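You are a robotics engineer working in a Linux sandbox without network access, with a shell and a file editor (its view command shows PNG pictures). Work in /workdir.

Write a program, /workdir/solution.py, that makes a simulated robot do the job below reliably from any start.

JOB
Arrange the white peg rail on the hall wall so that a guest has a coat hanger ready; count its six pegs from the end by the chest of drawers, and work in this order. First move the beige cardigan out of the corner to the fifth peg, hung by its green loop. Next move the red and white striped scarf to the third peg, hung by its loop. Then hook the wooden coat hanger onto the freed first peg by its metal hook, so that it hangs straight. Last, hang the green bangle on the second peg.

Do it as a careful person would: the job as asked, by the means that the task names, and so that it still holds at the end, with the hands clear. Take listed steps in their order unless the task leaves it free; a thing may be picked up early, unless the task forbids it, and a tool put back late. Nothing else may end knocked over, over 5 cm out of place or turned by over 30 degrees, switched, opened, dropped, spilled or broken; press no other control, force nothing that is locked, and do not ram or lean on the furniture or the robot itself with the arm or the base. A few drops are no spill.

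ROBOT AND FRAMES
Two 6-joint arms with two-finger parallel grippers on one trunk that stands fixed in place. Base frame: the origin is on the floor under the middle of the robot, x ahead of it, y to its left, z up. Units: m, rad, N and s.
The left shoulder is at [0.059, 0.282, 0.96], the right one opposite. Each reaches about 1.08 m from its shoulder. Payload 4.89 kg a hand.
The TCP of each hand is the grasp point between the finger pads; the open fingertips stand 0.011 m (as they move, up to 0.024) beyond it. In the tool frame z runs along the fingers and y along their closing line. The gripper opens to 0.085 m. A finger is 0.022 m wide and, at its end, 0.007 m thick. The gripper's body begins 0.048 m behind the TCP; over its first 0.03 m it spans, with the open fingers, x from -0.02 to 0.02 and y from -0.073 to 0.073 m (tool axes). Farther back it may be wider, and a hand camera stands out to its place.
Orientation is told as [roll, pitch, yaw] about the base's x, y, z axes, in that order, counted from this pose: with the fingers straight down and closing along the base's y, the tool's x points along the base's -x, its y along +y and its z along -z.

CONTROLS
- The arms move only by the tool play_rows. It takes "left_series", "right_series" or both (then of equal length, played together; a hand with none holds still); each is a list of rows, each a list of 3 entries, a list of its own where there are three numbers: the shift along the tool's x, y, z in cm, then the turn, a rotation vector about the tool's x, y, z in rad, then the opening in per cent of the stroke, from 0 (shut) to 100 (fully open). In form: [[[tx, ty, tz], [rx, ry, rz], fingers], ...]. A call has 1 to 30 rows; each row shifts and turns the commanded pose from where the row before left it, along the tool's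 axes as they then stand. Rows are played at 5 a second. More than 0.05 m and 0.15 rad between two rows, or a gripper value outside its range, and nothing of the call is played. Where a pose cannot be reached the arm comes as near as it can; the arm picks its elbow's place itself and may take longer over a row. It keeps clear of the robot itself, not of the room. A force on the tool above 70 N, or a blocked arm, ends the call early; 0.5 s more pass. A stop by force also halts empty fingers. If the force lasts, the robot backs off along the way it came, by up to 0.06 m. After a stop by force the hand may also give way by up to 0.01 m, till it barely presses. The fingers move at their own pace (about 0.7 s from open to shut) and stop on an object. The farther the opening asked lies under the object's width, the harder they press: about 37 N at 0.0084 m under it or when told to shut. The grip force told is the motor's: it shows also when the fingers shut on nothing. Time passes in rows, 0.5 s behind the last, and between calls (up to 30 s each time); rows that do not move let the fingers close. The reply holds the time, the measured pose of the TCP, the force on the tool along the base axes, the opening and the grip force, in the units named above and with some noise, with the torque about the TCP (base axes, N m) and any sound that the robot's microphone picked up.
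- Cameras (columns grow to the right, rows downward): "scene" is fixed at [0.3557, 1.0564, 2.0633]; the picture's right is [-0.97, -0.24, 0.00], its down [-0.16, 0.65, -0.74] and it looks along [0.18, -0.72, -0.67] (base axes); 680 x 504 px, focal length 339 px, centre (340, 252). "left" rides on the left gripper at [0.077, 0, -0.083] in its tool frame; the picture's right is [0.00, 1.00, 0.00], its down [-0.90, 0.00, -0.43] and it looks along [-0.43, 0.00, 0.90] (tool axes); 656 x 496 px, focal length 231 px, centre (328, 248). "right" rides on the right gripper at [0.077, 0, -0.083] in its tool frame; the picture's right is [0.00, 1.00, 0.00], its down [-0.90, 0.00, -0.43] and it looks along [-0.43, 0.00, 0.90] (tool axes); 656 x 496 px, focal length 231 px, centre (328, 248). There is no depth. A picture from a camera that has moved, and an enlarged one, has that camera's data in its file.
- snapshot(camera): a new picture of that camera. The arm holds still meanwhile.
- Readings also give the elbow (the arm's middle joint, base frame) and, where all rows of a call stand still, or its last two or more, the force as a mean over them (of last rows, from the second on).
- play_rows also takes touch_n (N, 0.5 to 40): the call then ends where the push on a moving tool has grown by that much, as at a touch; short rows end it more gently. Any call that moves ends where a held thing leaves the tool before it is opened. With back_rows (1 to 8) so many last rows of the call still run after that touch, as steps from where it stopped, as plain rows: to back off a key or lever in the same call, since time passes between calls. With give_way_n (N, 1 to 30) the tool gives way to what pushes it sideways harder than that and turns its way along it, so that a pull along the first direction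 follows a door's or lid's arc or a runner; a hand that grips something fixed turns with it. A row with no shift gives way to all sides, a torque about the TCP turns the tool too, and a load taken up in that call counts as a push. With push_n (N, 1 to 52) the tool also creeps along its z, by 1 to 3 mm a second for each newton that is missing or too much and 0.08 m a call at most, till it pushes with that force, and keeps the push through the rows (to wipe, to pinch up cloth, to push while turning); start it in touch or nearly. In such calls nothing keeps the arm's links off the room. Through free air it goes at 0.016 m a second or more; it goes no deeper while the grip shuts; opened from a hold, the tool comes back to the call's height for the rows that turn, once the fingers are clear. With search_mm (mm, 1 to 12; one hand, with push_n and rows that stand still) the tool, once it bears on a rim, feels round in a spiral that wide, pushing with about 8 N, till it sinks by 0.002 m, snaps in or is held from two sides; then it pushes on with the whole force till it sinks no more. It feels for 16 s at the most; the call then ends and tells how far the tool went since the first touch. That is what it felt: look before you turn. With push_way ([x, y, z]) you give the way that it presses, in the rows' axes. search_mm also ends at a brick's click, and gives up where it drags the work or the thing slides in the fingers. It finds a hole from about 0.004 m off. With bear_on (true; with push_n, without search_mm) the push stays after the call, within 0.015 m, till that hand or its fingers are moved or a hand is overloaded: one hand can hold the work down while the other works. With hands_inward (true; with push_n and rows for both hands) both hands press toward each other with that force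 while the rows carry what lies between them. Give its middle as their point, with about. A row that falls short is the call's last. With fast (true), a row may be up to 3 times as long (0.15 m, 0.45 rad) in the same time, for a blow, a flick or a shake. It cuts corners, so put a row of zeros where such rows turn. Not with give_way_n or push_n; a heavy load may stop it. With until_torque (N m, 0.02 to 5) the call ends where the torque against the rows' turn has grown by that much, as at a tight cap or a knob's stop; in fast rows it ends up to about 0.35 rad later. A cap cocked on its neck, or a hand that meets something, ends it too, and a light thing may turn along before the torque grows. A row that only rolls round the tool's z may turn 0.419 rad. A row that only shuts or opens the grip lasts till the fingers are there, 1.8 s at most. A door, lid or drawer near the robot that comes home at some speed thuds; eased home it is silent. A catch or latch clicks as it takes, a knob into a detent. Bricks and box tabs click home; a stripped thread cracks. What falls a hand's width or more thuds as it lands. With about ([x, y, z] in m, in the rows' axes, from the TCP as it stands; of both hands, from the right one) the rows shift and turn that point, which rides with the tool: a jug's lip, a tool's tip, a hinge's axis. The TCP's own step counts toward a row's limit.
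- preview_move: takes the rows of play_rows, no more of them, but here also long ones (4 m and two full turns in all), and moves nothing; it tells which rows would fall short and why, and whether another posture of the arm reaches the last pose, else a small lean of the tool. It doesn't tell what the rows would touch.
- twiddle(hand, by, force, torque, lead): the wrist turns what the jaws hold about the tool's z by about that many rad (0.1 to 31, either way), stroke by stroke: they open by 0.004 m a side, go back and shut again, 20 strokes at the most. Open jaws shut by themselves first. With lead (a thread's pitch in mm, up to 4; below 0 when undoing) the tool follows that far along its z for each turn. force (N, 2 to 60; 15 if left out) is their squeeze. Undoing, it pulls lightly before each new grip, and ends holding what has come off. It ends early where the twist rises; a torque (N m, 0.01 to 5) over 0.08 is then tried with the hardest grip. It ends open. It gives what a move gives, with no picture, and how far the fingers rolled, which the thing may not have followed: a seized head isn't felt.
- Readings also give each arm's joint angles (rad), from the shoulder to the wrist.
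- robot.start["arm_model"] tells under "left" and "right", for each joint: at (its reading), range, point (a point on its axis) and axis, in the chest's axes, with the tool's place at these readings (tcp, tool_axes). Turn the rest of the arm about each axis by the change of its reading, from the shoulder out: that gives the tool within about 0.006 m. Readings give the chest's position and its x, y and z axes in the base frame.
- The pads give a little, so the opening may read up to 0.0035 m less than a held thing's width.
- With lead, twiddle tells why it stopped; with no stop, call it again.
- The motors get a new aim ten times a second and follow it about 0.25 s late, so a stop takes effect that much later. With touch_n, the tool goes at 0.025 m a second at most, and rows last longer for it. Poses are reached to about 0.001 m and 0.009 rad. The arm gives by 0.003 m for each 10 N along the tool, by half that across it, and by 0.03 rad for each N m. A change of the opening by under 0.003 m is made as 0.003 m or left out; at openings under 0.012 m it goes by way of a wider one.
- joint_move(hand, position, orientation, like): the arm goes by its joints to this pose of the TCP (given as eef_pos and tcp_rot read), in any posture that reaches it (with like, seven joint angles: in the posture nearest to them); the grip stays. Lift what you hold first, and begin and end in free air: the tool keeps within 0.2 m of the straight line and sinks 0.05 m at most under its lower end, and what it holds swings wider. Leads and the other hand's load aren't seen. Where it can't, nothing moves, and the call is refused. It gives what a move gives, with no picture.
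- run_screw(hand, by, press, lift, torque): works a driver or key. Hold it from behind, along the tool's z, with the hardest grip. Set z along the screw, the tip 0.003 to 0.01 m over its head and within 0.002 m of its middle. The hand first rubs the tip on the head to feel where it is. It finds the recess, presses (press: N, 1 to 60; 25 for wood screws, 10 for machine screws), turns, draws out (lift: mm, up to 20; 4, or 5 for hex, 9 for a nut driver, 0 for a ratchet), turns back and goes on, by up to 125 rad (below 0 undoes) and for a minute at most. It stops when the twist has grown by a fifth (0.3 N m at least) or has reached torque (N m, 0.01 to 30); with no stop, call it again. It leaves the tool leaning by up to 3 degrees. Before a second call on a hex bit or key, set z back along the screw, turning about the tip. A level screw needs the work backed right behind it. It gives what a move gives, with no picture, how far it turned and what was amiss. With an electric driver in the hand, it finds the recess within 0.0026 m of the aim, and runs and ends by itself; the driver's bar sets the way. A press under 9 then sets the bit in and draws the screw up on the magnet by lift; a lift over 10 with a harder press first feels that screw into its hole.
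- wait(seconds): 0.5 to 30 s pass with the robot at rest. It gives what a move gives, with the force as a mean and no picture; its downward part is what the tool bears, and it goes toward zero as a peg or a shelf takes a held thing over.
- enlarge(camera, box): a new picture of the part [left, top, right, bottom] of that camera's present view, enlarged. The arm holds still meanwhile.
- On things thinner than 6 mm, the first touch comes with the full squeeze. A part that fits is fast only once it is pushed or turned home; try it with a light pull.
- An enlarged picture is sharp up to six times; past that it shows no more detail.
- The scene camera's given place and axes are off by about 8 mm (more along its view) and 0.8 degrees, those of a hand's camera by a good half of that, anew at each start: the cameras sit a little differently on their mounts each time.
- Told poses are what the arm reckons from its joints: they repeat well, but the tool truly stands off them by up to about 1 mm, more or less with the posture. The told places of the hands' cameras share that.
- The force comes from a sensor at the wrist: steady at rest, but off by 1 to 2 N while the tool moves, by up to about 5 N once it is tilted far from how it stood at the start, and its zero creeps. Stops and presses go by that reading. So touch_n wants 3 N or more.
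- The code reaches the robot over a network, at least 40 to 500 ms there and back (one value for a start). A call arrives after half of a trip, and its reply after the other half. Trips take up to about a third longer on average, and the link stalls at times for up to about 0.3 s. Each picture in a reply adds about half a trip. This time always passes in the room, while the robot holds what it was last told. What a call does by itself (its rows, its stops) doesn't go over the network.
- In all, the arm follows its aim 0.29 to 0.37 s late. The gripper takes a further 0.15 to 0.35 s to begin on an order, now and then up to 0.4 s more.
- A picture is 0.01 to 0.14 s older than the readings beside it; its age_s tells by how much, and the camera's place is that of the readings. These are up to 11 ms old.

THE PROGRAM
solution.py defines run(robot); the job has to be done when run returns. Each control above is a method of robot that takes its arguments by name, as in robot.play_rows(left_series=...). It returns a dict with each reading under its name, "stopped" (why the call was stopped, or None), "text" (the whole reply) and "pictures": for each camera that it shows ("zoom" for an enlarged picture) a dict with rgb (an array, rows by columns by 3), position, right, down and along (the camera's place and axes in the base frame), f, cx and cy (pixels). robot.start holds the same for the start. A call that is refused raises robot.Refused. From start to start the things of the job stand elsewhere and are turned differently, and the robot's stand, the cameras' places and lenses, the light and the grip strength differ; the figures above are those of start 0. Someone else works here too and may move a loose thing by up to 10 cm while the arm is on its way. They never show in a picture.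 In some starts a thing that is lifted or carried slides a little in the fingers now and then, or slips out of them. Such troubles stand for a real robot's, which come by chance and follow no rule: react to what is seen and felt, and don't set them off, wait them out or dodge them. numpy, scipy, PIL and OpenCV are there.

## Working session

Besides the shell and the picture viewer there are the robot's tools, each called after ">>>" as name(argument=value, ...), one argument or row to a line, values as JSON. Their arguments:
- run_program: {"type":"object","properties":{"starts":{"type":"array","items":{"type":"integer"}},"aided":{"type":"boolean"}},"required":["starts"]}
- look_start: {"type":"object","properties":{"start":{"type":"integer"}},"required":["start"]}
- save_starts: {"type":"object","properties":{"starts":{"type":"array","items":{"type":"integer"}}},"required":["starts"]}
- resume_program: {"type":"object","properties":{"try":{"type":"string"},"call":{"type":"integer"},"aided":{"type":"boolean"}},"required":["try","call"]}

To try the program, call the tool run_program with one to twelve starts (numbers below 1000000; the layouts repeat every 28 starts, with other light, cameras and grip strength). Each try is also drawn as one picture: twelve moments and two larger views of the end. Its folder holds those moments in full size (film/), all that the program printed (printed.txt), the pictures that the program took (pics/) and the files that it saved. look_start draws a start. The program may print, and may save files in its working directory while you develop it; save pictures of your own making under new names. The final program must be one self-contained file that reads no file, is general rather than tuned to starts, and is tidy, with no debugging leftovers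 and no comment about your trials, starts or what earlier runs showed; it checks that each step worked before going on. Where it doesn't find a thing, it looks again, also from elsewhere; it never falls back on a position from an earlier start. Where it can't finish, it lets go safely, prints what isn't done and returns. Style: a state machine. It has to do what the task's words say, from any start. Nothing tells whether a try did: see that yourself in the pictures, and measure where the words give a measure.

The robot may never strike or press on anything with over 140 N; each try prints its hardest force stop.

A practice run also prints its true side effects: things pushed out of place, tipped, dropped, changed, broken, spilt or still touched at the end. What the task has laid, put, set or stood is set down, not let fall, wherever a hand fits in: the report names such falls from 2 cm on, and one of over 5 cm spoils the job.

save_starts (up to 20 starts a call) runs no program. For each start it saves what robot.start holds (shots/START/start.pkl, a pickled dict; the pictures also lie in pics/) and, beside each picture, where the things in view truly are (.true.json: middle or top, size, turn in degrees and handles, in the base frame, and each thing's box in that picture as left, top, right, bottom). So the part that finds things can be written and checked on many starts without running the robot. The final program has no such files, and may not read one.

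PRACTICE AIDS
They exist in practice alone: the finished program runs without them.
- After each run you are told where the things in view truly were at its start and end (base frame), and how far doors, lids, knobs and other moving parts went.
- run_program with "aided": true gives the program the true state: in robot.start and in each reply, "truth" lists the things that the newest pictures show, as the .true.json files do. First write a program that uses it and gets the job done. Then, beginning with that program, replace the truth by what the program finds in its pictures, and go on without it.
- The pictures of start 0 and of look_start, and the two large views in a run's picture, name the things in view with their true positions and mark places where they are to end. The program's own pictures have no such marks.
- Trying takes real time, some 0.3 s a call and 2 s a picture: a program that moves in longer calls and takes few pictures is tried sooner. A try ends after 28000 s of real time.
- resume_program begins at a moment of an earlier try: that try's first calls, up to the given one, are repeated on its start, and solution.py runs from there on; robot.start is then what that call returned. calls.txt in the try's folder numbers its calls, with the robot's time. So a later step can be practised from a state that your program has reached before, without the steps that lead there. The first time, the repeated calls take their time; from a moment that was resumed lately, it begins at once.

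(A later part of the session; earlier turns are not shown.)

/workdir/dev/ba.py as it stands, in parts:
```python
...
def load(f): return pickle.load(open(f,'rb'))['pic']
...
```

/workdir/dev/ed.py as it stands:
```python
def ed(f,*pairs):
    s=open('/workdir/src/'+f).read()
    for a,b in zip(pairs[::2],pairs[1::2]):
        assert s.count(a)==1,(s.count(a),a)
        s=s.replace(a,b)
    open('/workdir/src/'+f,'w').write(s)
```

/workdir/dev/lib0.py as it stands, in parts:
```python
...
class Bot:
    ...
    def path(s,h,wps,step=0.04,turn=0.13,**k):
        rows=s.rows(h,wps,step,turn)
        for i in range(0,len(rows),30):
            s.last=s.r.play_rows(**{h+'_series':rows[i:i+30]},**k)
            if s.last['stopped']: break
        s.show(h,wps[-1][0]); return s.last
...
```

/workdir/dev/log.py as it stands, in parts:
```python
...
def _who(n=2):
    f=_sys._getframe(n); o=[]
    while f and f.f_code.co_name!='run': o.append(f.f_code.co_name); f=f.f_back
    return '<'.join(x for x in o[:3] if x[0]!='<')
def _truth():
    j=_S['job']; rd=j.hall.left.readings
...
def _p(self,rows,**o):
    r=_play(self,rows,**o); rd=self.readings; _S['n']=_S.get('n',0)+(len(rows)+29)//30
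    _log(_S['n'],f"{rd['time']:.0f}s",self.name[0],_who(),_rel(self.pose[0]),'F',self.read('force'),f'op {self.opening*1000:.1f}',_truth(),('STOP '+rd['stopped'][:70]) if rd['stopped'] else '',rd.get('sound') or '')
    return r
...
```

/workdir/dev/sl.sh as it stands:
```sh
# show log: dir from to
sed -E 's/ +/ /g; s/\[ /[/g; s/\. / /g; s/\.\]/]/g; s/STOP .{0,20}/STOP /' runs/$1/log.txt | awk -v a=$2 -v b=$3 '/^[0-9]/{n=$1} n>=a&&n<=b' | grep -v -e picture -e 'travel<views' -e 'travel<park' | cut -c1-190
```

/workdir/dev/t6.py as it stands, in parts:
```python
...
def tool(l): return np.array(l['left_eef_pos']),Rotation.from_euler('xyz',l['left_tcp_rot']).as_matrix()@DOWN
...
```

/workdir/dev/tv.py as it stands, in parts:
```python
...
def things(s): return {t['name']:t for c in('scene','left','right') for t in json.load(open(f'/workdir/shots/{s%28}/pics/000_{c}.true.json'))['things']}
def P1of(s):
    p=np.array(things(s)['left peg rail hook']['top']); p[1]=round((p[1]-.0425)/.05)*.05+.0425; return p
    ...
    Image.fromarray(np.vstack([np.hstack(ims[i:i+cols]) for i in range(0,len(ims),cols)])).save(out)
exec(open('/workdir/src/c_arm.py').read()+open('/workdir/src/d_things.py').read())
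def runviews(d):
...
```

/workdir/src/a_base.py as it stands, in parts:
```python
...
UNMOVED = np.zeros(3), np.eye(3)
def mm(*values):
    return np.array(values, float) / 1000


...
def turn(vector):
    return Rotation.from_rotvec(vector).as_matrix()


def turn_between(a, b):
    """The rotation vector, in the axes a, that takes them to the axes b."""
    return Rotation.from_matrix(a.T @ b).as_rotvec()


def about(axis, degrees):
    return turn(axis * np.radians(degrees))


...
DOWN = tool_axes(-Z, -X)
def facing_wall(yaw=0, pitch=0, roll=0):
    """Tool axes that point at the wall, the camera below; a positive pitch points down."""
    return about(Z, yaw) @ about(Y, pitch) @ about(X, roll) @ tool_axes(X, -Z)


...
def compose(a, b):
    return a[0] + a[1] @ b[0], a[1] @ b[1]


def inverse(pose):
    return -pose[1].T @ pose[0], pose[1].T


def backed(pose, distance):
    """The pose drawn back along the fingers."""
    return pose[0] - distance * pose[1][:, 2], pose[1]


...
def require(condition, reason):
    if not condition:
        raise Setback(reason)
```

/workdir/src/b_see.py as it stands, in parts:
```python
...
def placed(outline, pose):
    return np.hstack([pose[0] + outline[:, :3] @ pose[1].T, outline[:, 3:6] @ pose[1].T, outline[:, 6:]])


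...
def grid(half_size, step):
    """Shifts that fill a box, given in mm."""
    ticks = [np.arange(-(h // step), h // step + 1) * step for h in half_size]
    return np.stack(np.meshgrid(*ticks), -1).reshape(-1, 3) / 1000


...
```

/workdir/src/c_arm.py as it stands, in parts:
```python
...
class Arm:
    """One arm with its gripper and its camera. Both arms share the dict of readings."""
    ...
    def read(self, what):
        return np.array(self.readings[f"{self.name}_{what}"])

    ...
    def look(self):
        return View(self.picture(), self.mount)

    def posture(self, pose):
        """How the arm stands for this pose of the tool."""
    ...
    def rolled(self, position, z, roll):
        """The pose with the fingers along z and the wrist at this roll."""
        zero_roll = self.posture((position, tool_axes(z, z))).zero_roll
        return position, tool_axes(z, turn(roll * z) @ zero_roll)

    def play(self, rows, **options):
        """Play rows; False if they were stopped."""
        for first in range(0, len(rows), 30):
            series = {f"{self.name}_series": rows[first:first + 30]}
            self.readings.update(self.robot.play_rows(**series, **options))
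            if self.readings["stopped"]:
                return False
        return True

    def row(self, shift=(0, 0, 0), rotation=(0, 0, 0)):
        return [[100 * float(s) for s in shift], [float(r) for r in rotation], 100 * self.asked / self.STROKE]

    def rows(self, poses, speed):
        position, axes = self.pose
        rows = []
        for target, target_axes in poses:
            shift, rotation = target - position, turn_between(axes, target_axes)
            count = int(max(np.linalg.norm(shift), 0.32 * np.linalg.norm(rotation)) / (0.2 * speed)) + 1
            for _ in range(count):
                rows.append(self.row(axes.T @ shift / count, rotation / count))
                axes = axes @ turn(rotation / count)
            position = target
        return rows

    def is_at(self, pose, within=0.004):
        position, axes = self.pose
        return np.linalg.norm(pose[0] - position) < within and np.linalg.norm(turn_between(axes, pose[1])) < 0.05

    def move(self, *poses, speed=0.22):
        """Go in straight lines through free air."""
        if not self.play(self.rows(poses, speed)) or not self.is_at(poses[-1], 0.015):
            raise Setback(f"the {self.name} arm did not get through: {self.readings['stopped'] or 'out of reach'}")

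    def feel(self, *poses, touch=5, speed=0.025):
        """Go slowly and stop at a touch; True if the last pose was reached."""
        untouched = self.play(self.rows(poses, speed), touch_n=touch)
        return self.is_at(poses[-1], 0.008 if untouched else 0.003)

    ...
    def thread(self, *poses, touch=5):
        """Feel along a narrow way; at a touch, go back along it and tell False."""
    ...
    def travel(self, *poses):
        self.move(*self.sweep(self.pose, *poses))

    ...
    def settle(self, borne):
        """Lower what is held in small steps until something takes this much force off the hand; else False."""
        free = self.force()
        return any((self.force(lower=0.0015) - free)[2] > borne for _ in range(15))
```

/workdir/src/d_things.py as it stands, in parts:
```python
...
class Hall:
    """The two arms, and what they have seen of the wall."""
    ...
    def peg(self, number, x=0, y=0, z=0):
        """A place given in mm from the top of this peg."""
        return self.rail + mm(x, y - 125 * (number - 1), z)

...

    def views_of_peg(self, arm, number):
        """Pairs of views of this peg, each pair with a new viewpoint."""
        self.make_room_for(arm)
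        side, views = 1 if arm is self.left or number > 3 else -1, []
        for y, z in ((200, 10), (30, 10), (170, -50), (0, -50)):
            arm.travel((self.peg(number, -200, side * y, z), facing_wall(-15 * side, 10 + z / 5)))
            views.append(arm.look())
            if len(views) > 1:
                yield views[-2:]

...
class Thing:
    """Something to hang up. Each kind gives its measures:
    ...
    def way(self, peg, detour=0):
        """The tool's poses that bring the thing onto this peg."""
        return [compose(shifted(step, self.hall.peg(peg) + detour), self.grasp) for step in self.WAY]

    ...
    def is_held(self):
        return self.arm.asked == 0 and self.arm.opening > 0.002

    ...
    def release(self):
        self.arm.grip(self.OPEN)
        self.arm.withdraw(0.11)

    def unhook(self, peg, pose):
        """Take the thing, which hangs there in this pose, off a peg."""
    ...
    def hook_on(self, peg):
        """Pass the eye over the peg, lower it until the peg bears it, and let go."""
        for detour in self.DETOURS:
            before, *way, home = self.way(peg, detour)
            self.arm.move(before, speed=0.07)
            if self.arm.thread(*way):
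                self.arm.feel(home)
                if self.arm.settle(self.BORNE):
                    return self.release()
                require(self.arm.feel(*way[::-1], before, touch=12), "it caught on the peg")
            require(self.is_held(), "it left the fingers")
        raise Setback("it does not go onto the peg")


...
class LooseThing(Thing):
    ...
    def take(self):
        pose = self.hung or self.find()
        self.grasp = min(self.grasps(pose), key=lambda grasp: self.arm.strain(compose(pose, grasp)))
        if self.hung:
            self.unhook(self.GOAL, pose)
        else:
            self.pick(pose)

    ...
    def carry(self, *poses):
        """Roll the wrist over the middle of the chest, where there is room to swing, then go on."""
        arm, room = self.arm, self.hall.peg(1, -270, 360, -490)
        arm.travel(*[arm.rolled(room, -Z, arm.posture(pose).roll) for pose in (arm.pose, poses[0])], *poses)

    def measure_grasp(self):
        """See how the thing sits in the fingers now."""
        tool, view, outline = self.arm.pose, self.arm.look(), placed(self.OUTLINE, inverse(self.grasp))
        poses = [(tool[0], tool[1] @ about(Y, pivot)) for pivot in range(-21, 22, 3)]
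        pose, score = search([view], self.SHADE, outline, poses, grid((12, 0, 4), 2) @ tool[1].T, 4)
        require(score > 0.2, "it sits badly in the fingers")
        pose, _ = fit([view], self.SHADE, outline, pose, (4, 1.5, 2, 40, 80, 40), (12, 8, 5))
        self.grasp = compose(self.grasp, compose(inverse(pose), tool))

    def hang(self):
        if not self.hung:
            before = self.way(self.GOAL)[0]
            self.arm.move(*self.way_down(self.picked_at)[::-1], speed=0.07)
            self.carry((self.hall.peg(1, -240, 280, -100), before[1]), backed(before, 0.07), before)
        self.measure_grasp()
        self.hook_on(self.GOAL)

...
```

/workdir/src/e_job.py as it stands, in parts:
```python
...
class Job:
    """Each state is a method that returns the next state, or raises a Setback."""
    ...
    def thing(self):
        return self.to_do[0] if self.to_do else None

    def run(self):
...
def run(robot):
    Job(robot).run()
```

```bash
cd /workdir && bash dev/sl.sh 031_start41 62 95; echo; bash dev/sl.sh 031_start39 58 110
```

```text
 search find<take<take 0.82 [-391.4 390.9 -756.7] [0 0 88] 
 fit find<take<take 0.96 [-394.2 379.6 -756.7] [0 0 89.8] | true [-307 377.5 -756 ] 90.0 0 h14
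63 147s l move<travel<pick [-293.3 307.7 -690.5] F [0.4 0.5 0 ] op 58.0 | true [-307 377.5 -756 ] 90.0 0 h14 
 search pick<take<take 0.59 [-394.2 378.1 -756.7] [0 0 89.8] 
 fit pick<take<take 0.52 [-394.8 376.1 -756.7] [0 0 90.3] | true [-307 377.5 -756 ] 90.0 0 h14
65 150s l feel<pick<take [-292.9 304.9 -732.7] F [0.4 0.3 0.3] op 58.0 | true [-307 377.5 -756 ] 90.0 0 h14 
66 153s l feel<pick<take [-292.4 305 -743.9] F [0.3 0.2 0.5] op 58.0 | true [-307 377.5 -756 ] 90.0 0 h14 STOP eft hand): the force on the tool changed by as muc 
67 154s l move<pick<take [-292.5 305.2 -739.9] F [0.6 0.5 -0.1] op 58.0 | true [-307 377.5 -756 ] 90.0 0 h14 
68 156s l grip<grip<pick [-292.8 304.9 -740 ] F [-0.1 0.3 1.5] op 37.6 | true [-308 377.5 -756 ] 90.0 0 h14 
69 160s l move<hang<hang [-332.6 305.1 -600.2] F [0.7 0.6 -1.3] op 37.2 | true [-349 377.5 -621 ] 91.0 4 h49 
71 172s l move<travel<carry [-128.2 110.9 -64 ] F [-1.3 -0.8 -1.9] op 37.2 | true [-104 39.5 -81 ] -81.0 96 h395 
 search measure_grasp<_m<hang 0.32 [-124.2 98.9 -63.6] [-89.6 -2 -95.8] 
 fit measure_grasp<_m<hang 0.28 [-126.1 98.8 -63.8] [-86.9 -1.8 -95.7] | true [-104 39.5 -81 ] -81.0 96 h395
 slide [12.1 0.3 2.1] [2.7 5.9 0 ] middle [-115.7 26.1 -81 ] | true [-104 39.5 -81 ] -81.0 96 h395
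73 174s l move<hook_on<hang [-131.7 122 -64.2] F [-1.3 -0.9 -2 ] op 37.2 | true [-101 53.5 -82 ] -77.0 93 h398 
74 179s l feel<thread<hook_on [-32.8 122.1 -67.3] F [-1.1 -0.8 -2.2] op 37.2 | true [-8 52.5 -85 ] -82.0 94 h399 
75 182s l feel<thread<hook_on [9.2 121.1 -82.1] F [-1.9 -0.9 -1.9] op 37.2 | true [29 50.5 -100 ] -86.0 95 h398 
76 185s l feel<thread<hook_on [10.4 111.6 -99.4] F [-1 -3.1 0.1] op 37.2 | true [30 39.5 -107 ] -87.0 94 h350 
77 187s l feel<thread<hook_on [10.4 104.7 -107.8] F [-1.5 -2.3 -1.3] op 37.2 | true [30 32.5 -109 ] -87.0 94 h319 STOP ft hand): the force on the tool changed by as much 
79 196s l feel<thread<hook_on [-85 119.5 -63 ] F [-1.1 -3.8 -1.2] op 36.7 | true [-44 53.5 -82 ] -66.0 94 h402 STOP eft hand): the force on the tool changed by as muc 
80 198s l force<put_back [-84.1 119.8 -64 ] F [-0.8 -2.7 -1.3] op 36.7 | true [-43 53.5 -83 ] -66.0 94 h402 
81 200s l feel<withdraw<put_back [-91.1 116.9 -64.2] F [-0.4 -4.1 -0.8] op 36.7 | true [-46 52.5 -83 ] -62.0 94 h402 STOP ft hand): the force on the tool changed by as much 
87 201s l feel<set_down [-89.8 117.9 -66.2] F [0.4 -3.5 -3 ] op 36.7 | true [-46 53.5 -86 ] -62.0 95 h404 STOP ft hand): the force on the tool changed by as much 
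88 203s l grip<release<set_down [-91.2 119.4 -65.6] F [-0.8 -1.2 -2 ] op 58.8 | true [-47 45.5 -98 ] -64.0 90 h412 
89 208s l feel<withdraw<release [-200.6 109.7 -58.3] F [-0.9 -0.6 -1.1] op 58.3 | true [-22 1.5 -111 ] -70.0 89 h253 
 search spot<pose_on<is_done 0.25 [-0.4 8.9 -33.2] [90 -2 -90] 
 search spot<pose_on<is_done 0.30 [-36.4 10.9 -19.2] [90 -4 -90] 

 search spot<pose_on<is_done 0.98 [-16.2 -247.2 -30.1] [0 0 0] 
 fit pose_on<is_done<is_done 0.97 [-15.4 -246.4 -27.7] [1.2 -0.6 0.4] | true [-17 -257.5 -447 ] -89.0 104 h905
 search find<take<take 0.89 [-223.2 438.8 -757.6] [0 0 -96] 
 fit find<take<take 0.71 [-220.1 445.4 -757.6] [0 0 -94.3] | true [-308 449.5 -756 ] -95.0 0 h14
63 153s l move<travel<pick [-315.6 525.2 -691.3] F [-0.3 0.2 0.7] op 58.5 | true [-308 449.5 -756 ] -95.0 0 h14 
 search pick<take<take 0.44 [-224.6 454.4 -757.6] [0 0 -94.3] 
 fit pick<take<take 0.44 [-224.1 453.6 -757.6] [0 0 -94.2] | true [-308 449.5 -756 ] -95.0 0 h14
65 157s l feel<pick<take [-320.6 533.4 -733.4] F [0 0.1 0 ] op 58.5 | true [-308 449.5 -756 ] -95.0 0 h14 
66 159s l feel<pick<take [-320.3 533.8 -743.6] F [-0.3 0.2 0.8] op 58.5 | true [-308 449.5 -756 ] -95.0 0 h14 STOP ft hand): the force on the tool changed by as much 
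67 160s l move<pick<take [-320.5 534.1 -739.4] F [-0.1 0.5 0 ] op 58.5 | true [-308 449.5 -756 ] -95.0 0 h14 
68 162s l grip<grip<pick [-320.3 533.1 -739.7] F [-1.1 -0.1 1.1] op 36.7 | true [-307 449.5 -756 ] -95.0 0 h14 
69 165s l move<hang<hang [-360.6 533.4 -600.2] F [0.1 0.2 -1.9] op 36.7 | true [-347 449.5 -616 ] -94.0 0 h15 
71 175s l move<travel<carry [-126.5 110 -65.4] F [-0.8 -2.1 0 ] op 36.0 | true [-71 37.5 -83 ] -54.0 100 h395 
 search measure_grasp<_m<hang 0.26 [-128.5 106 -65.2] [-91 -1.8 -68.9] 
 fit measure_grasp<_m<hang 0.27 [-127.6 101.5 -66 ] [-88.7 -2.9 -65.9] | true [-71 37.5 -83 ] -54.0 100 h395
 slide [8.5 0.9 -1.1] [2.6 -24 -0.7] middle [-82.8 43.1 -82.4] | true [-71 37.5 -83 ] -54.0 100 h395
73 179s l move<hook_on<hang [-123.6 117.9 -65.2] F [-0.5 -2.3 0.9] op 36.0 | true [-103 29.5 -84 ] -79.0 99 h401 
74 184s l feel<thread<hook_on [-24.5 117.2 -67.4] F [-0.2 -2 0.1] op 36.0 | true [-4 28.5 -86 ] -79.0 99 h400 
75 187s l feel<thread<hook_on [17.1 117.6 -82.7] F [-0.7 -1.7 1.7] op 35.5 | true [23 28.5 -102 ] -90.0 101 h398 
76 190s l feel<thread<hook_on [17.4 107.9 -99.4] F [-0.3 -1.5 0.6] op 35.5 | true [23 17.5 -105 ] -90.0 102 h350 
77 193s l feel<thread<hook_on [18.5 95.5 -115.6] F [-0.4 -1.7 2.5] op 34.8 | true [16 6.5 -106 ] -90.0 107 h280 
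78 195s l feel<hook_on<hang [17.7 82.3 -127.2] F [-2.8 -1.8 1.6] op 34.8 | true [14 -3.5 -105 ] -90.0 108 h231 
79 197s l force<settle<hook_on [17.1 81.3 -127.4] F [-0.8 -1.7 3.2] op 34.8 | true [14 -4.5 -105 ] -90.0 108 h233 
80 199s l force<settle [17.1 81.2 -127.8] F [-1.3 -3.8 4.9] op 34.8 | true [14 -4.5 -105 ] -90.0 108 h235 
81 201s l force<settle [16.7 80.9 -128.8] F [-1.7 -3.5 5.8] op 34.8 | true [14 -4.5 -106 ] -90.0 108 h239 
82 203s l grip<release<hook_on [16.9 81.2 -129.1] F [-0.3 -2.4 2.2] op 58.8 | true [-15 -1.5 -111 ] -89.0 93 h237 
83 208s l feel<withdraw<release [-82.8 123 -147 ] F [0.2 -2.3 1.7] op 58.8 | true [-17 -1.5 -111 ] -88.0 91 h237 
 search spot<pose_on<is_done 0.70 [-20.2 8.8 -22.1] [90 -2 -90] 
 fit pose_on<is_done<is_done 0.72 [-17 -0.3 -22.3] [89.9 -0.4 -87.8] | true [-17 -1.5 -111 ] -88.0 91 h237
 search find<take<take 0.98 [-64.7 488.3 -757.6] [0 0 0] 
 fit find<take<take 0.82 [-66.4 487.2 -757.6] [0 0 -0] | true [-67 485.5 -757 ] 22.0 0 h12
90 227s l move<travel<pick [-98.2 487.5 -689.5] F [-0.5 0.7 -0.3] op 23.6 | true [-67 485.5 -757 ] 22.0 0 h12 
 search pick<take<take 0.91 [-66.4 484.2 -757.6] [0 0 -0] 
 fit pick<take<take 0.47 [-64.7 482.9 -757.6] [0 0 -0.1] | true [-67 485.5 -757 ] 22.0 0 h12
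92 230s l feel<pick<take [-96.9 483.1 -730.6] F [-0.1 0.1 0.5] op 23.6 | true [-67 485.5 -757 ] 22.0 0 h12 
93 233s l feel<pick<take [-96.8 483 -738.9] F [-0.6 0.2 1.3] op 23.6 | true [-67 485.5 -757 ] 22.0 0 h12 STOP ft hand): the force on the tool changed by as much 
94 234s l move<pick<take [-96.6 483 -737.7] F [-0.1 0.4 0.3] op 23.6 | true [-67 485.5 -757 ] 22.0 0 h12 
95 236s l grip<grip<pick [-96.5 482.9 -737.7] F [-0.2 -0.1 0 ] op 5.6 | true [-65 484.5 -757 ] 20.0 0 h12 
96 239s l move<hang<hang [-137.5 483.5 -598.4] F [0.2 0.3 -0.7] op 5.6 | true [-106 485.5 -617 ] 21.0 0 h12 
99 256s l move<travel<carry [-246.2 284.6 -119.3] F [0 -1.8 1.3] op 4.4 | true [-239 250.5 -102 ] -120.0 92 h103 
100 257s l force<put_back [-246.2 284.6 -119.3] F [-0.2 -1.8 0.8] op 4.4 | true [-239 250.5 -102 ] -120.0 92 h103 
101 262s l feel<withdraw<put_back [-317.5 320.9 -122.5] F [-0.1 -2.1 0.8] op 4.4 | true [-310 286.5 -105 ] -119.0 92 h103 
104 277s l move<travel<carry [-95.2 481.9 -686.7] F [0 -0.2 -0.3] op 4.4 | true [-63 480.5 -715 ] 22.0 2 h16 
105 280s l feel<put_back<put_back [-97 483.4 -730.1] F [0.2 -0.3 0.9] op 4.4 | true [-65 481.5 -757 ] 22.0 0 h12 STOP eft hand): the force on the tool changed by as muc 
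106 281s l grip<release<put_back [-97 483.4 -730.1] F [0 0.1 0.3] op 24.0 | true [-65 481.5 -757 ] 22.0 0 h12 
107 287s l feel<withdraw<release [-97.2 483.2 -619.5] F [0.2 0.3 -1 ] op 24.0 | true [-65 481.5 -757 ] 22.0 0 h12 
```

```bash
cd /workdir && ls runs/031_start41/pics | grep -v json | tr '\n' ' '; echo; grep -n picture runs/031_start41/log.txt | tr '\n' ' '; echo;  bash dev/sl.sh 031_start40 64 76;  bash dev/sl.sh 031_start40 88 94; bash dev/sl.sh 031_start40 148 158
```

```text
000_left.png 000_right.png 000_scene.png 002_left.png 005_left.png 008_right.png 010_right.png 014_right.png 016_right.png 042_right.png 044_right.png 048_left.png 050_left.png 076_left.png 078_left.png 081_left.png 084_left.png 094_left.png 111_left.png 113_left.png 115_left.png 118_left.png 120_left.png 123_left.png 125_left.png 130_left.png 133_left.png 135_left.png 140_left.png 142_left.png 145_left.png 149_left.png 152_left.png 154_left.png 159_left.png 161_left.png 163_left.png 
2:2 picture left 4:4 picture left 8:6 picture right 10:8 picture right 30:11 picture right 32:13 picture right 53:32 picture right 55:34 picture right 72:37 picture left 74:39 picture left 95:58 picture left 97:60 picture left 101:62 picture left 105:64 picture left 114:72 picture left 130:91 picture left 132:93 picture left 135:95 picture left 138:97 picture left 141:99 picture left 144:101 picture left 147:103 picture left 152:107 picture left 155:109 picture left 158:111 picture left 163:115 picture left 166:117 picture left 169:119 picture left 174:123 picture left 177:125 picture left 180:127 picture left 185:131 picture left 188:133 picture left 191:135 picture left 
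 search find<take<take 0.92 [-111.2 558 -757.1] [0 0 -88] 
 fit find<take<take 0.77 [-109.7 560.2 -757.1] [0 0 -87.4] | true [-198 557.5 -756 ] -87.0 0 h14
65 150s l move<travel<pick [-214.9 628.7 -689.4] F [-0.7 -0.1 -0.8] op 58.5 | true [-198 557.5 -756 ] -87.0 0 h14 
 search pick<take<take 0.54 [-114.2 566.2 -757.1] [0 0 -87.4] 
 fit pick<take<take 0.47 [-114.7 570 -757.1] [0 0 -86.9] | true [-198 557.5 -756 ] -87.0 0 h14
67 154s l feel<pick<take [-220 636.1 -733.6] F [-0.6 -0.7 -0.6] op 58.5 | true [-198 557.5 -756 ] -87.0 0 h14 
68 156s l feel<pick<take [-220.1 636.4 -743.8] F [-0.1 -0.3 0.7] op 58.5 | true [-198 557.5 -756 ] -87.0 0 h14 STOP ft hand): the force on the tool changed by as much 
69 157s l move<pick<take [-220.3 636.2 -739.7] F [-1 0.1 -0.5] op 58.5 | true [-198 557.5 -756 ] -87.0 0 h14 
70 160s l grip<grip<pick [-220.3 636.2 -739.6] F [-0.9 -0.1 -0.9] op 37.2 | true [-197 557.5 -756 ] -87.0 0 h14 
71 163s l move<hang<hang [-260 636.9 -600.3] F [-1.2 -0.2 -1.7] op 37.2 | true [-237 558.5 -616 ] -87.0 0 h15 
73 164s l move<travel<carry [-265.3 521.2 -554.1] F [-0.5 -0.4 -0.8] op 0.0 | true [-246 517.5 -756 ] -87.0 0 h14 STOP ft hand): the held thing left the tool; the comman 
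74 166s l force<put_back [-265.3 521 -553.9] F [-1 -0.2 -0.4] op 0.0 | true [-246 517.5 -756 ] -87.0 0 h14 
75 168s l grip<release<put_back [-265.3 521 -553.9] F [-1.1 -0.1 -0.6] op 58.8 | true [-246 517.5 -756 ] -87.0 0 h14 
76 173s l feel<withdraw<release [-265.4 521.2 -444.2] F [-0.3 -0.4 -0.9] op 58.8 | true [-246 517.5 -756 ] -87.0 0 h14 
 search pick<take<take 0.53 [-162.3 526.4 -757.1] [0 0 -87.3] 
 fit pick<take<take 0.48 [-162.1 528.9 -757.1] [0 0 -86.9] | true [-246 517.5 -756 ] -87.0 0 h14
89 209s l feel<pick<take [-267.8 595.8 -733.1] F [-0.8 -0.4 -0.1] op 58.8 | true [-246 517.5 -756 ] -87.0 0 h14 
90 212s l feel<pick<take [-267.8 595.8 -744.2] F [-0.5 -0.2 1.2] op 58.8 | true [-246 517.5 -756 ] -87.0 0 h14 STOP eft hand): the force on the tool changed by as muc 
91 213s l move<pick<take [-267.5 595.7 -740.1] F [-0.8 -0.1 -0.3] op 58.8 | true [-246 517.5 -756 ] -87.0 0 h14 
92 214s l grip<grip<pick [-267.7 595.7 -739.9] F [-1.4 -0.7 0 ] op 36.9 | true [-245 517.5 -756 ] -87.0 0 h14 
93 216s l move<hang<hang [-270.9 595.7 -683.9] F [-1.2 -0.2 -0.6] op 0.0 | true [-245 518.5 -756 ] -87.0 0 h14 STOP ft hand): the held thing left the tool; the comman 
94 218s l force<put_back [-270.9 595.7 -684 ] F [-1 -0.6 -1.1] op 0.0 | true [-245 518.5 -756 ] -87.0 0 h14 
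148 362s l move<travel<pick [-266.6 593.9 -691.5] F [-1.3 -0.1 -0.1] op 58.5 | true [-246 525.5 -756 ] -84.0 0 h14 
 search pick<take<take 0.52 [-162.5 538.3 -757.1] [0 0 -84.7] 
 fit pick<take<take 0.50 [-160.1 538.8 -757.1] [0 0 -83.9] | true [-246 525.5 -756 ] -84.0 0 h14
150 366s l feel<pick<take [-268.4 599.7 -733.1] F [-0.9 -0.4 -0.8] op 58.5 | true [-246 525.5 -756 ] -84.0 0 h14 
151 368s l feel<pick<take [-268.4 599.6 -743.8] F [-1.6 -0.4 1 ] op 58.5 | true [-246 525.5 -756 ] -84.0 0 h14 STOP eft hand): the force on the tool changed by as muc 
152 369s l move<pick<take [-268.1 599.4 -739.9] F [-1.4 -0.4 -0.8] op 58.5 | true [-246 525.5 -756 ] -84.0 0 h14 
153 371s l grip<grip<pick [-268.1 599.3 -739.7] F [-1.4 -0.3 -0.6] op 37.2 | true [-245 526.5 -756 ] -85.0 0 h14 
154 375s l move<hang<hang [-310 600.1 -600 ] F [-0.9 -0.3 -2 ] op 37.2 | true [-286 526.5 -616 ] -84.0 0 h15 
156 384s l move<travel<carry [-131.2 108.8 -64.5] F [0.3 -4.1 -2.5] op 37.2 | true [-114 34.5 -82 ] -89.0 89 h400 
 search measure_grasp<_m<hang 0.36 [-133.2 102.8 -64.3] [-89.8 -1.9 -93 ] 
 fit measure_grasp<_m<hang 0.36 [-129.2 102.8 -63.3] [-91.8 -2.4 -93.8] | true [-114 34.5 -82 ] -89.0 89 h400
 slide [6 -1 2] [-2 3.8 -0.4] middle [-118.1 30.4 -81.2] | true [-114 34.5 -82 ] -89.0 89 h400
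158 386s l move<hook_on<hang [-129.6 115.5 -66.5] F [0 -4.1 -1.3] op 37.2 | true [-108 41.5 -84 ] -84.0 91 h399 
```

```bash
cd /workdir && ls runs/031_start39; cat runs/031_start39/printed.txt; sed -n 94,106p runs/031_start39/calls.txt | cut -c1-400; bash dev/sl.sh 031_start39 135 190 | grep -v -e search -e fit | cut -c1-150; cat dev/kin.py; cat dev/m4.py
```

```text
cal.pkl
calls.txt
film
film.png
log.txt
pics
printed.txt
solution.py
HANG bangle: the left arm did not get through: out of reach
HANG bangle: the left arm did not get through: stopped in row 12 (left hand): the held thing left the tool; the commanded pose is now the measured one
TAKE bangle: it is no longer where it lay
HANG bangle: the left arm did not get through: out of reach
HANG bangle: the left arm did not get through: out of reach
PUT_BACK bangle: the left arm did not get through: stopped in row 30 (left hand): the held thing left the tool; the commanded pose is now the measured one
TAKE bangle: it is not on the chest of drawers
Not done: the bangle does not hang on peg 2.
94 233.9 s play_rows
95 235.6 s play_rows
96 239.0 s play_rows
97 245.9 s play_rows
98 253.7 s play_rows
99 255.7 s play_rows
100 257.4 s play_rows
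101 261.6 s play_rows
102 268.5 s play_rows
103 275.4 s play_rows
104 276.6 s play_rows
105 279.7 s play_rows
106 281.2 s play_rows
138 356s l move<travel<pick [-139.6 471.8 -689 ] F [0.1 0.2 -0.3] op 24.0 | true [-114 451.5 -757 ] 39.0 0 h12 
140 358s l grip<release<let_go [-139.9 472.1 -688.9] F [-0.1 0.6 -0.4] op 24.0 | true [-126 416.5 -757 ] 39.0 0 h12 
141 363s l feel<withdraw<release [-139.3 471.9 -578.8] F [-0.2 0.3 -0.7] op 24.0 | true [-126 416.5 -757 ] 39.0 0 h12 
144 372s l move<travel<pick [-159 416 -688.5] F [-0.1 -0.1 0.1] op 24.0 | true [-126 416.5 -757 ] 39.0 0 h12 
146 375s l feel<pick<take [-155.8 414.7 -731.4] F [-0.2 0.1 0.2] op 24.0 | true [-126 416.5 -757 ] 39.0 0 h12 
147 378s l feel<pick<take [-155.6 415.1 -739 ] F [-0.1 0.3 1 ] op 24.0 | true [-126 416.5 -757 ] 39.0 0 h12 STOP ft hand): the force on the tool chang
148 379s l move<pick<take [-155.5 415 -738.2] F [0.2 0.2 -0.1] op 24.0 | true [-126 416.5 -757 ] 39.0 0 h12 
149 380s l grip<grip<pick [-155.5 415 -738.2] F [0.1 0.7 -0.2] op 8.3 | true [-123 413.5 -757 ] 34.0 0 h13 
150 384s l move<hang<hang [-195.8 413.4 -598.2] F [0.2 0.3 -0.9] op 8.3 | true [-164 412.5 -617 ] 34.0 1 h14 
153 399s l move<travel<carry [-247.3 283.1 -116.5] F [0.1 -1.9 0.8] op 8.3 | true [-243 251.5 -97 ] -126.0 93 h94 
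154 400s l force<put_back [-247.3 283.2 -116.5] F [0 -2.1 1 ] op 8.3 | true [-243 251.5 -97 ] -126.0 93 h94 
155 405s l feel<withdraw<put_back [-318.2 318.7 -119.3] F [0.9 -2.1 1.4] op 8.3 | true [-314 287.5 -100 ] -125.0 93 h94 
157 419s l move<travel<carry [-154.3 415.8 -688.3] F [-0.2 0.7 0 ] op 8.3 | true [-122 415.5 -707 ] 35.0 1 h14 
158 422s l feel<put_back<put_back [-155 415.1 -737.9] F [0.1 0.4 0.9] op 8.3 | true [-123 414.5 -756 ] 34.0 1 h13 
159 423s l grip<release<put_back [-155.1 415 -737.9] F [0.3 0.1 -0.1] op 23.6 | true [-123 414.5 -757 ] 34.0 0 h12 
160 428s l feel<withdraw<release [-155.6 414.9 -627.8] F [0.8 0.1 -1 ] op 23.6 | true [-123 414.5 -757 ] 34.0 0 h12 
171 453s l move<travel<pick [-154 416.3 -689.2] F [-0.1 -0.2 0.3] op 23.6 | true [-123 414.5 -757 ] 34.0 0 h12 
173 456s l feel<pick<take [-152.8 410.9 -731.5] F [0.4 0.1 -0.3] op 23.6 | true [-123 414.5 -757 ] 34.0 0 h12 
174 458s l feel<pick<take [-152.5 411.2 -739.1] F [0.3 0.3 0.4] op 23.6 | true [-123 414.5 -757 ] 34.0 0 h12 STOP ft hand): the force on the tool chan
175 459s l move<pick<take [-152.6 411.1 -738.2] F [-0.3 -0.2 -0.7] op 23.6 | true [-123 414.5 -757 ] 34.0 0 h12 
176 461s l grip<grip<pick [-152.6 411.2 -738.2] F [-0.1 0 -0.5] op 5.6 | true [-121 409.5 -757 ] 24.0 0 h12 
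177 464s l move<hang<hang [-192.6 410.9 -598.5] F [0.5 0.1 -1.1] op 5.6 | true [-161 408.5 -617 ] 24.0 0 h12 
180 479s l move<travel<carry [-245.9 283.3 -117.2] F [0.3 -2.1 1.1] op 5.6 | true [-242 251.5 -99 ] -121.0 92 h101 
181 481s l force<put_back [-245.9 283.2 -117.2] F [0.2 -2 1.4] op 5.6 | true [-242 251.5 -99 ] -121.0 92 h101 
182 485s l feel<withdraw<put_back [-317.2 318.6 -119.9] F [0.8 -2.6 1 ] op 5.6 | true [-313 287.5 -102 ] -121.0 92 h101 
184 492s l move<travel<carry [-271.1 361.6 -491.3] F [0.5 0.1 -0.6] op 0.0 | true [-461 594.5 -726 ] 22.0 74 h96 STOP eft hand): the held thing left t
185 494s l grip<release<set_down [-271.3 361.4 -491.1] F [0.1 0.2 -0.5] op 24.0 | true [-1757 1304.5 -1519 ] -53.0 91 h95 
186 499s l feel<withdraw<release [-270.6 360.9 -381.4] F [0.4 0.2 -0.9] op 24.0 | true [-1738 1300.5 -1557 ] -2.0 180 h12 
import sys; sys.path.insert(0,'/workdir/dev')
from lib0 import *
def fk(M,q):
    R=np.eye(3); t=np.array([0,0,0.96]); pts=[]; ax=[]
    for a0,p,a,qi in zip(M['at'],np.array(M['point']),np.array(M['axis']),q):
        pts.append(R@p+t); ax.append(R@a); Ri=rv(a*(qi-a0)); t=t+R@(p-Ri@p); R=R@Ri
    return np.array(pts),np.array(ax),R@M['tcp']+t,R@np.array(M['tool_axes']).T
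if __name__=='__main__':
    np.set_printoptions(precision=3,suppress=True)
    for s,qs in((1,[[-0.52, 0.016, 0.0, 1.058, 2.416, 1.038, -0.113],[-0.578, -0.281, 0.0, 1.604, 2.887, 0.997, -0.007],[-0.852, -0.532, 0.0, 1.723, 1.19, 1.571, -0.852]]),(2,[[-0.358, -0.037, 0.0, 1.136, 2.464, 1.213, -0.077],[-0.372, 0.003, 0.0, 1.07, 2.438, 1.222, -0.073]])):
        M=pickle.load(open(f'shots/{s}/start.pkl','rb'))['arm_model']['right']
        for q in qs: 
            r=fk(M,q); print(s,r[0][3:].tolist().__repr__()[:0],r[0][3:],r[2])
def truth(r): return {t['name']:t for t in r['truth']}
def run(robot):
    rd=dict(robot.start); a=Arm(robot,'left',rd); T=truth(rd)
    P1=np.array(T['left peg rail hook']['top']); P1[1]=round((P1[1]-.0425)/.05)*.05+.0425
    g=GRASP; g=(P1+g[0],g[1]); f=open('log.txt','w')
    a.travel(backed(g,.14)); a.move(backed(g,.06)); a.feel(g,touch=8); a.grip(0); prev=None
    way=[mm(-10,1,14),mm(-40,3,18),mm(-75,3,18)]+[mm(-75,abs((i*50+200)%400-200),18) for i in range(1,50)]
    for i,d in enumerate([None]+way):
        if i: a.feel(shifted(g,d),touch=8) if i<4 else a.play(a.rows([shifted(g,d)],.07))
        t=truth(rd)['scarf']; p=a.pose[0]
        cur=np.r_[(np.array(t['centre'])-p)*1000,(t['foot_top_z'][1]-p[2])*1000,t['yaw'],t['tilt'],a.opening*1000]
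        if prev is None or abs(cur-prev)[2:].max()>1.7: print(i,round(rd['time']),np.round(cur).astype(int),end='; ',file=f,flush=True); prev=cur
        if a.opening<.003: break
```

```bash
cd /workdir && cat dev/ed.py && cp -r src src_031 && python - <<'E'
import sys; sys.path.insert(0,'dev')
from ed import ed
s=open('src/c_arm.py').read()
a=s.index('    def play(self'); b=s.index('    def is_at(')
s=s[:a]+'''    def play(self, rows, **options):
        self.readings.update(self.robot.play_rows(**{f"{self.name}_series": rows}, **options))

    def row(self, shift=(0, 0, 0), rotation=(0, 0, 0)):
        return [[100 * float(s) for s in shift], [float(r) for r in rotation], 100 * self.asked / self.STROKE]

    def follow(self, poses, speed, **options):
        """Go in straight lines from pose to pose; False if the arm was stopped or fell short."""
        rows, reached = [], []
        for (position, axes), end in zip((self.pose, *poses), poses):
            shift, rotation = end[0] - position, turn_between(axes, end[1])
            count = int(max(np.linalg.norm(shift), 0.32 * np.linalg.norm(rotation)) / (0.2 * speed)) + 1
            for _ in range(count):
                rows.append(self.row(axes.T @ shift / count, rotation / count))
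                position, axes = position + shift / count, axes @ turn(rotation / count)
                reached.append((position, axes))
        for first in range(0, len(rows), 30):
            self.play(rows[first:first + 30], **options)
            if self.readings["stopped"] or not self.is_at(reached[first:first + 30][-1], 0.015):
                return False
        return True

'''+s[b:]
open('src/c_arm.py','w').write(s)
ed('c_arm.py','if not self.play(self.rows(poses, speed)) or not self.is_at(poses[-1], 0.015):','if not self.follow(poses, speed):',
 'self.play(self.rows(poses, speed), touch_n=touch)','self.follow(poses, speed, touch_n=touch)')
ed('d_things.py','''            before, *way, home = self.way(peg, detour)
            self.arm.move(before, speed=0.07)
            if self.arm.thread(*way):
                self.arm.feel(home)
                if self.arm.settle(self.BORNE):
                    return self.release()
                require(self.arm.feel(*way[::-1], before, touch=12), "it caught on the peg")
''','''            before, past_knob, *rest = way = self.way(peg, detour)
            self.arm.move(before, speed=0.07)
            if self.arm.thread(past_knob):
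                for pose in rest:
                    self.arm.feel(pose)
                if self.is_held() and self.arm.settle(self.BORNE):
                    return self.release()
                require(self.is_held(), "it left the fingers")
                require(self.arm.feel(*way[::-1], touch=12), "it caught on the peg")
''',
'''    def views_of_peg(''','''    def watch(self):
        """Bring the right camera to where it sees what the left hand holds before pegs 1 and 2."""
        self.right.travel((self.peg(3, -280, -80, -20), facing_wall(25, 15)))

    def views_of_peg(''',
'''        if self.hung:
            self.unhook(self.GOAL, pose)''','''        self.hall.watch()
        if self.hung:
            self.unhook(self.GOAL, pose)''',
'''        tool, view, outline = self.arm.pose, self.arm.look(), placed(self.OUTLINE, inverse(self.grasp))
        poses = [(tool[0], tool[1] @ about(Y, pivot)) for pivot in range(-21, 22, 3)]
        pose, score = search([view], self.SHADE, outline, poses, grid((12, 0, 4), 2) @ tool[1].T, 4)
        require(score > 0.2, "it sits badly in the fingers")
        pose, _ = fit([view], self.SHADE, outline, pose, (4, 1.5, 2, 40, 80, 40), (12, 8, 5))
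''','''        tool, outline = self.arm.pose, placed(self.OUTLINE, inverse(self.grasp))
        views = [arm.look() for arm in self.hall.arms]
        poses = [(tool[0], tool[1] @ about(Y, pivot) @ about(X, tip))
                 for pivot in range(-39, 40, 3) for tip in range(-12, 13, 4)]
        pose, score = search(views, self.SHADE, outline, poses, grid((20, 0, 8), 2) @ tool[1].T, 2.5)
        require(score > 0.2, "it sits badly in the fingers")
        pose, _ = fit(views, self.SHADE, outline, pose, (4, 1.5, 2, 40, 80, 40), (8, 5, 4))
''',
'''self.carry((self.hall.peg(1, -240, 280, -100), before[1]), backed(before, 0.07), before)''',
'''raised = self.arm.rolled(self.hall.peg(1, -240, 280, -100), X, self.arm.posture(before).roll)
            self.carry(raised, backed(before, 0.07), before)''')
s=open('dev/log.py').read()
s=s.replace("_S['n']=_S.get('n',0)+(len(rows)+29)//30","_S['n']=_S.get('n',0)+1").replace("while f and f.f_code.co_name!='run': o.append(f.f_code.co_name); f=f.f_back","while f and f.f_code.co_name!='run':\n        if f.f_code.co_name!='follow': o.append(f.f_code.co_name)\n        f=f.f_back")
open('dev/log.py','w').write(s)
E
cat > dev/dry.py <<'E'
# kinematic dry run over all layouts
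exec(open('/workdir/dev/tv.py').read()); exec(open('/workdir/src/e_job.py').read())
import collections
W=collections.defaultdict(lambda:[(999,0),(999,0),(0,0),(0,0),(0,0)])
def who():
    f=sys._getframe(2); o=[]
    while f and f.f_code.co_name!='run':
        if f.f_code.co_name not in('play','follow','move','travel','feel','thread'): o.append(f.f_code.co_name)
        f=f.f_back
    return o[0]
class Fake:
    class Refused(Exception): pass
    def __init__(s,L):
        st=pickle.load(open(f'/workdir/shots/{L}/start.pkl','rb')); s.start={k:v for k,v in st.items() if k!='pictures'}; s.r=dict(s.start); s.L=L; s.t=0
    def play_rows(s,left_series=None,right_series=None,**o):
        n='left' if left_series else 'right'; a=Arm(s,n,s.r); p,R=a.pose; rows=left_series or right_series; assert len(rows)<=30
        w=W[(job.thing.NAME if job.thing else 'all',n,who())]; zr=a.posture((p,R)).zero_roll
        for sh,ro,g in rows:
            assert np.linalg.norm(sh)<5 and np.linalg.norm(ro)<.15
            p=p+R@np.array(sh)/100; R=R@turn(ro); P=a.posture((p,R))
            x,y,_=p-.242*R[:,2]-a.base; az=np.arctan2(y,x)+a.side*np.arcsin(min(1,.134/np.hypot(x,y)))
            sing=np.degrees(np.arccos(abs(np.array([-np.sin(az),np.cos(az),0])@R[:,2])))
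            w[0]=min(w[0],(round(sing),s.L)); w[1]=min(w[1],(round(1000*np.hypot(x,y)),s.L)); w[2]=max(w[2],(round(P.stretch*1000),s.L)); w[3]=max(w[3],(round(abs(np.degrees(P.roll))),s.L))
            w[4]=max(w[4],(round(np.degrees(np.arccos(min(1,zr@P.zero_roll)))),s.L)); zr=P.zero_roll
        s.t+=.2*len(rows)+.9
        s.r.update({n+'_eef_pos':p,n+'_tcp_rot':Rotation.from_matrix(R@DOWN.T).as_euler('xyz'),n+'_opening':g*.00085 or job.thing.WIDTH.mean(),'stopped':None}); return dict(s.r)
Arm.picture=lambda s:None; View=lambda *a:None; mount_of=lambda v:(UNMOVED,1); rail_in=lambda v:(P1,1)
Arm.settle=lambda s,b:True
def search(v,sh,o,poses,shifts,b):
    if who()!='find': return poses[len(poses)//2],1
    t=things(L)['wooden hanger' if job.thing.GOAL==1 else 'bangle']
    return (compose((np.array(t['centre']),about(Z,t['yaw'])),(mm(0,86.5,0),np.eye(3))) if job.thing.GOAL==1 else (np.array(t['centre']),np.eye(3))),1
fit=lambda v,sh,o,pose,*a:(pose,1)
def spot(s,v,peg): return (s.hall.peg(peg,-27 if s.GOAL==5 else 31 if s.GOAL==1 else -14,0,-28),s.HUNG[len(s.HUNG)//2]),1 if peg=={5:6,3:1}.get(s.GOAL) else .8
Thing.spot=spot
_v=Hall.views_of_peg; Hall.views_of_peg=lambda s,*a:list(_v(s,*a))
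_c=Hall.views_of_chest; Hall.views_of_chest=lambda s,*a:list(_c(s,*a))
if len(sys.argv)>1: Hall.views_of_peg,Hall.views_of_chest=_v,_c
import warnings; warnings.simplefilter('ignore')
for L in range(28):
    P1=P1of(L); job=Job(Fake(L)); job.run()
print('singular margin, radius, stretch, roll, wrist step (value,layout)')
for k,w in W.items(): print(*k,*w)
E
python dev/dry.py
```

```text
def ed(f,*pairs):
    s=open('/workdir/src/'+f).read()
    for a,b in zip(pairs[::2],pairs[1::2]):
        assert s.count(a)==1,(s.count(a),a)
        s=s.replace(a,b)
    open('/workdir/src/'+f,'w').write(s)
singular margin, radius, stretch, roll, wrist step (value,layout)
cardigan left survey (55, 0) (262, 0) (728, 27) (11, 27) (7, 27)
cardigan right survey (79, 14) (231, 0) (688, 27) (52, 13) (8, 14)
cardigan left park (43, 5) (204, 5) (703, 14) (5, 27) (2, 27)
cardigan right views_of_peg (38, 5) (252, 3) (737, 18) (16, 25) (6, 25)
cardigan right unhook (64, 0) (275, 3) (743, 14) (0, 27) (0, 27)
cardigan right grip (72, 0) (417, 3) (740, 14) (0, 27) (0, 27)
cardigan right hook_on (69, 0) (359, 0) (740, 14) (0, 27) (0, 27)
cardigan right withdraw (73, 5) (330, 0) (736, 14) (0, 27) (0, 27)
scarf right park (53, 0) (204, 0) (566, 18) (0, 27) (0, 27)
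scarf left views_of_peg (38, 5) (216, 3) (779, 27) (16, 25) (5, 25)
scarf left unhook (52, 5) (307, 5) (721, 20) (5, 25) (3, 25)
scarf left grip (62, 5) (454, 5) (813, 20) (3, 25) (0, 27)
scarf left hook_on (64, 2) (390, 5) (813, 20) (3, 25) (0, 27)
scarf left withdraw (78, 0) (461, 5) (808, 20) (1, 27) (0, 27)
coat hanger left views_of_chest (57, 0) (311, 4) (751, 18) (51, 25) (9, 25)
coat hanger right watch (49, 0) (197, 0) (623, 18) (13, 26) (4, 27)
coat hanger left pick (80, 5) (351, 25) (722, 12) (107, 16) (4, 26)
coat hanger left grip (75, 14) (389, 25) (767, 14) (118, 27) (0, 27)
coat hanger left hang (90, 0) (351, 25) (574, 12) (107, 16) (1, 25)
coat hanger left carry (35, 5) (203, 3) (682, 14) (107, 16) (8, 27)
coat hanger left hook_on (75, 14) (339, 5) (776, 14) (118, 27) (0, 27)
coat hanger left withdraw (72, 0) (381, 5) (763, 14) (118, 27) (0, 27)
coat hanger right park (49, 0) (197, 0) (606, 14) (11, 26) (4, 27)
coat hanger left views_of_peg (38, 5) (252, 5) (728, 14) (112, 27) (4, 25)
bangle left views_of_chest (53, 5) (261, 5) (751, 18) (51, 25) (9, 27)
bangle right watch (49, 0) (197, 0) (623, 18) (13, 26) (4, 27)
bangle left pick (80, 5) (259, 3) (741, 18) (128, 11) (4, 13)
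bangle left grip (71, 2) (299, 3) (821, 14) (126, 11) (0, 27)
bangle left hang (88, 2) (259, 3) (652, 12) (128, 11) (1, 3)
bangle left carry (35, 5) (203, 3) (769, 14) (128, 11) (8, 27)
bangle left hook_on (71, 2) (426, 5) (821, 14) (120, 27) (0, 27)
bangle left withdraw (66, 2) (390, 5) (816, 14) (120, 26) (0, 27)
bangle right park (49, 0) (197, 0) (606, 14) (11, 26) (4, 27)
bangle left views_of_peg (65, 0) (273, 5) (783, 14) (114, 26) (4, 26)
all left park (43, 5) (205, 5) (715, 14) (0, 27) (0, 27)
all right views_of_peg (38, 5) (218, 0) (737, 18) (16, 25) (5, 25)
all right park (53, 0) (204, 0) (597, 14) (0, 27) (0, 27)
all left views_of_peg (38, 5) (209, 5) (779, 27) (16, 25) (5, 25)
scarf right views_of_peg (50, 14) (354, 4) (764, 14) (10, 14) (5, 14)
scarf right unhook (74, 4) (554, 4) (820, 14) (1, 14) (2, 14)
scarf right grip (62, 14) (554, 4) (816, 14) (3, 14) (0, 14)
scarf right hook_on (61, 14) (493, 4) (773, 14) (3, 14) (0, 14)
scarf right withdraw (55, 14) (446, 4) (741, 14) (4, 14) (0, 14)
```

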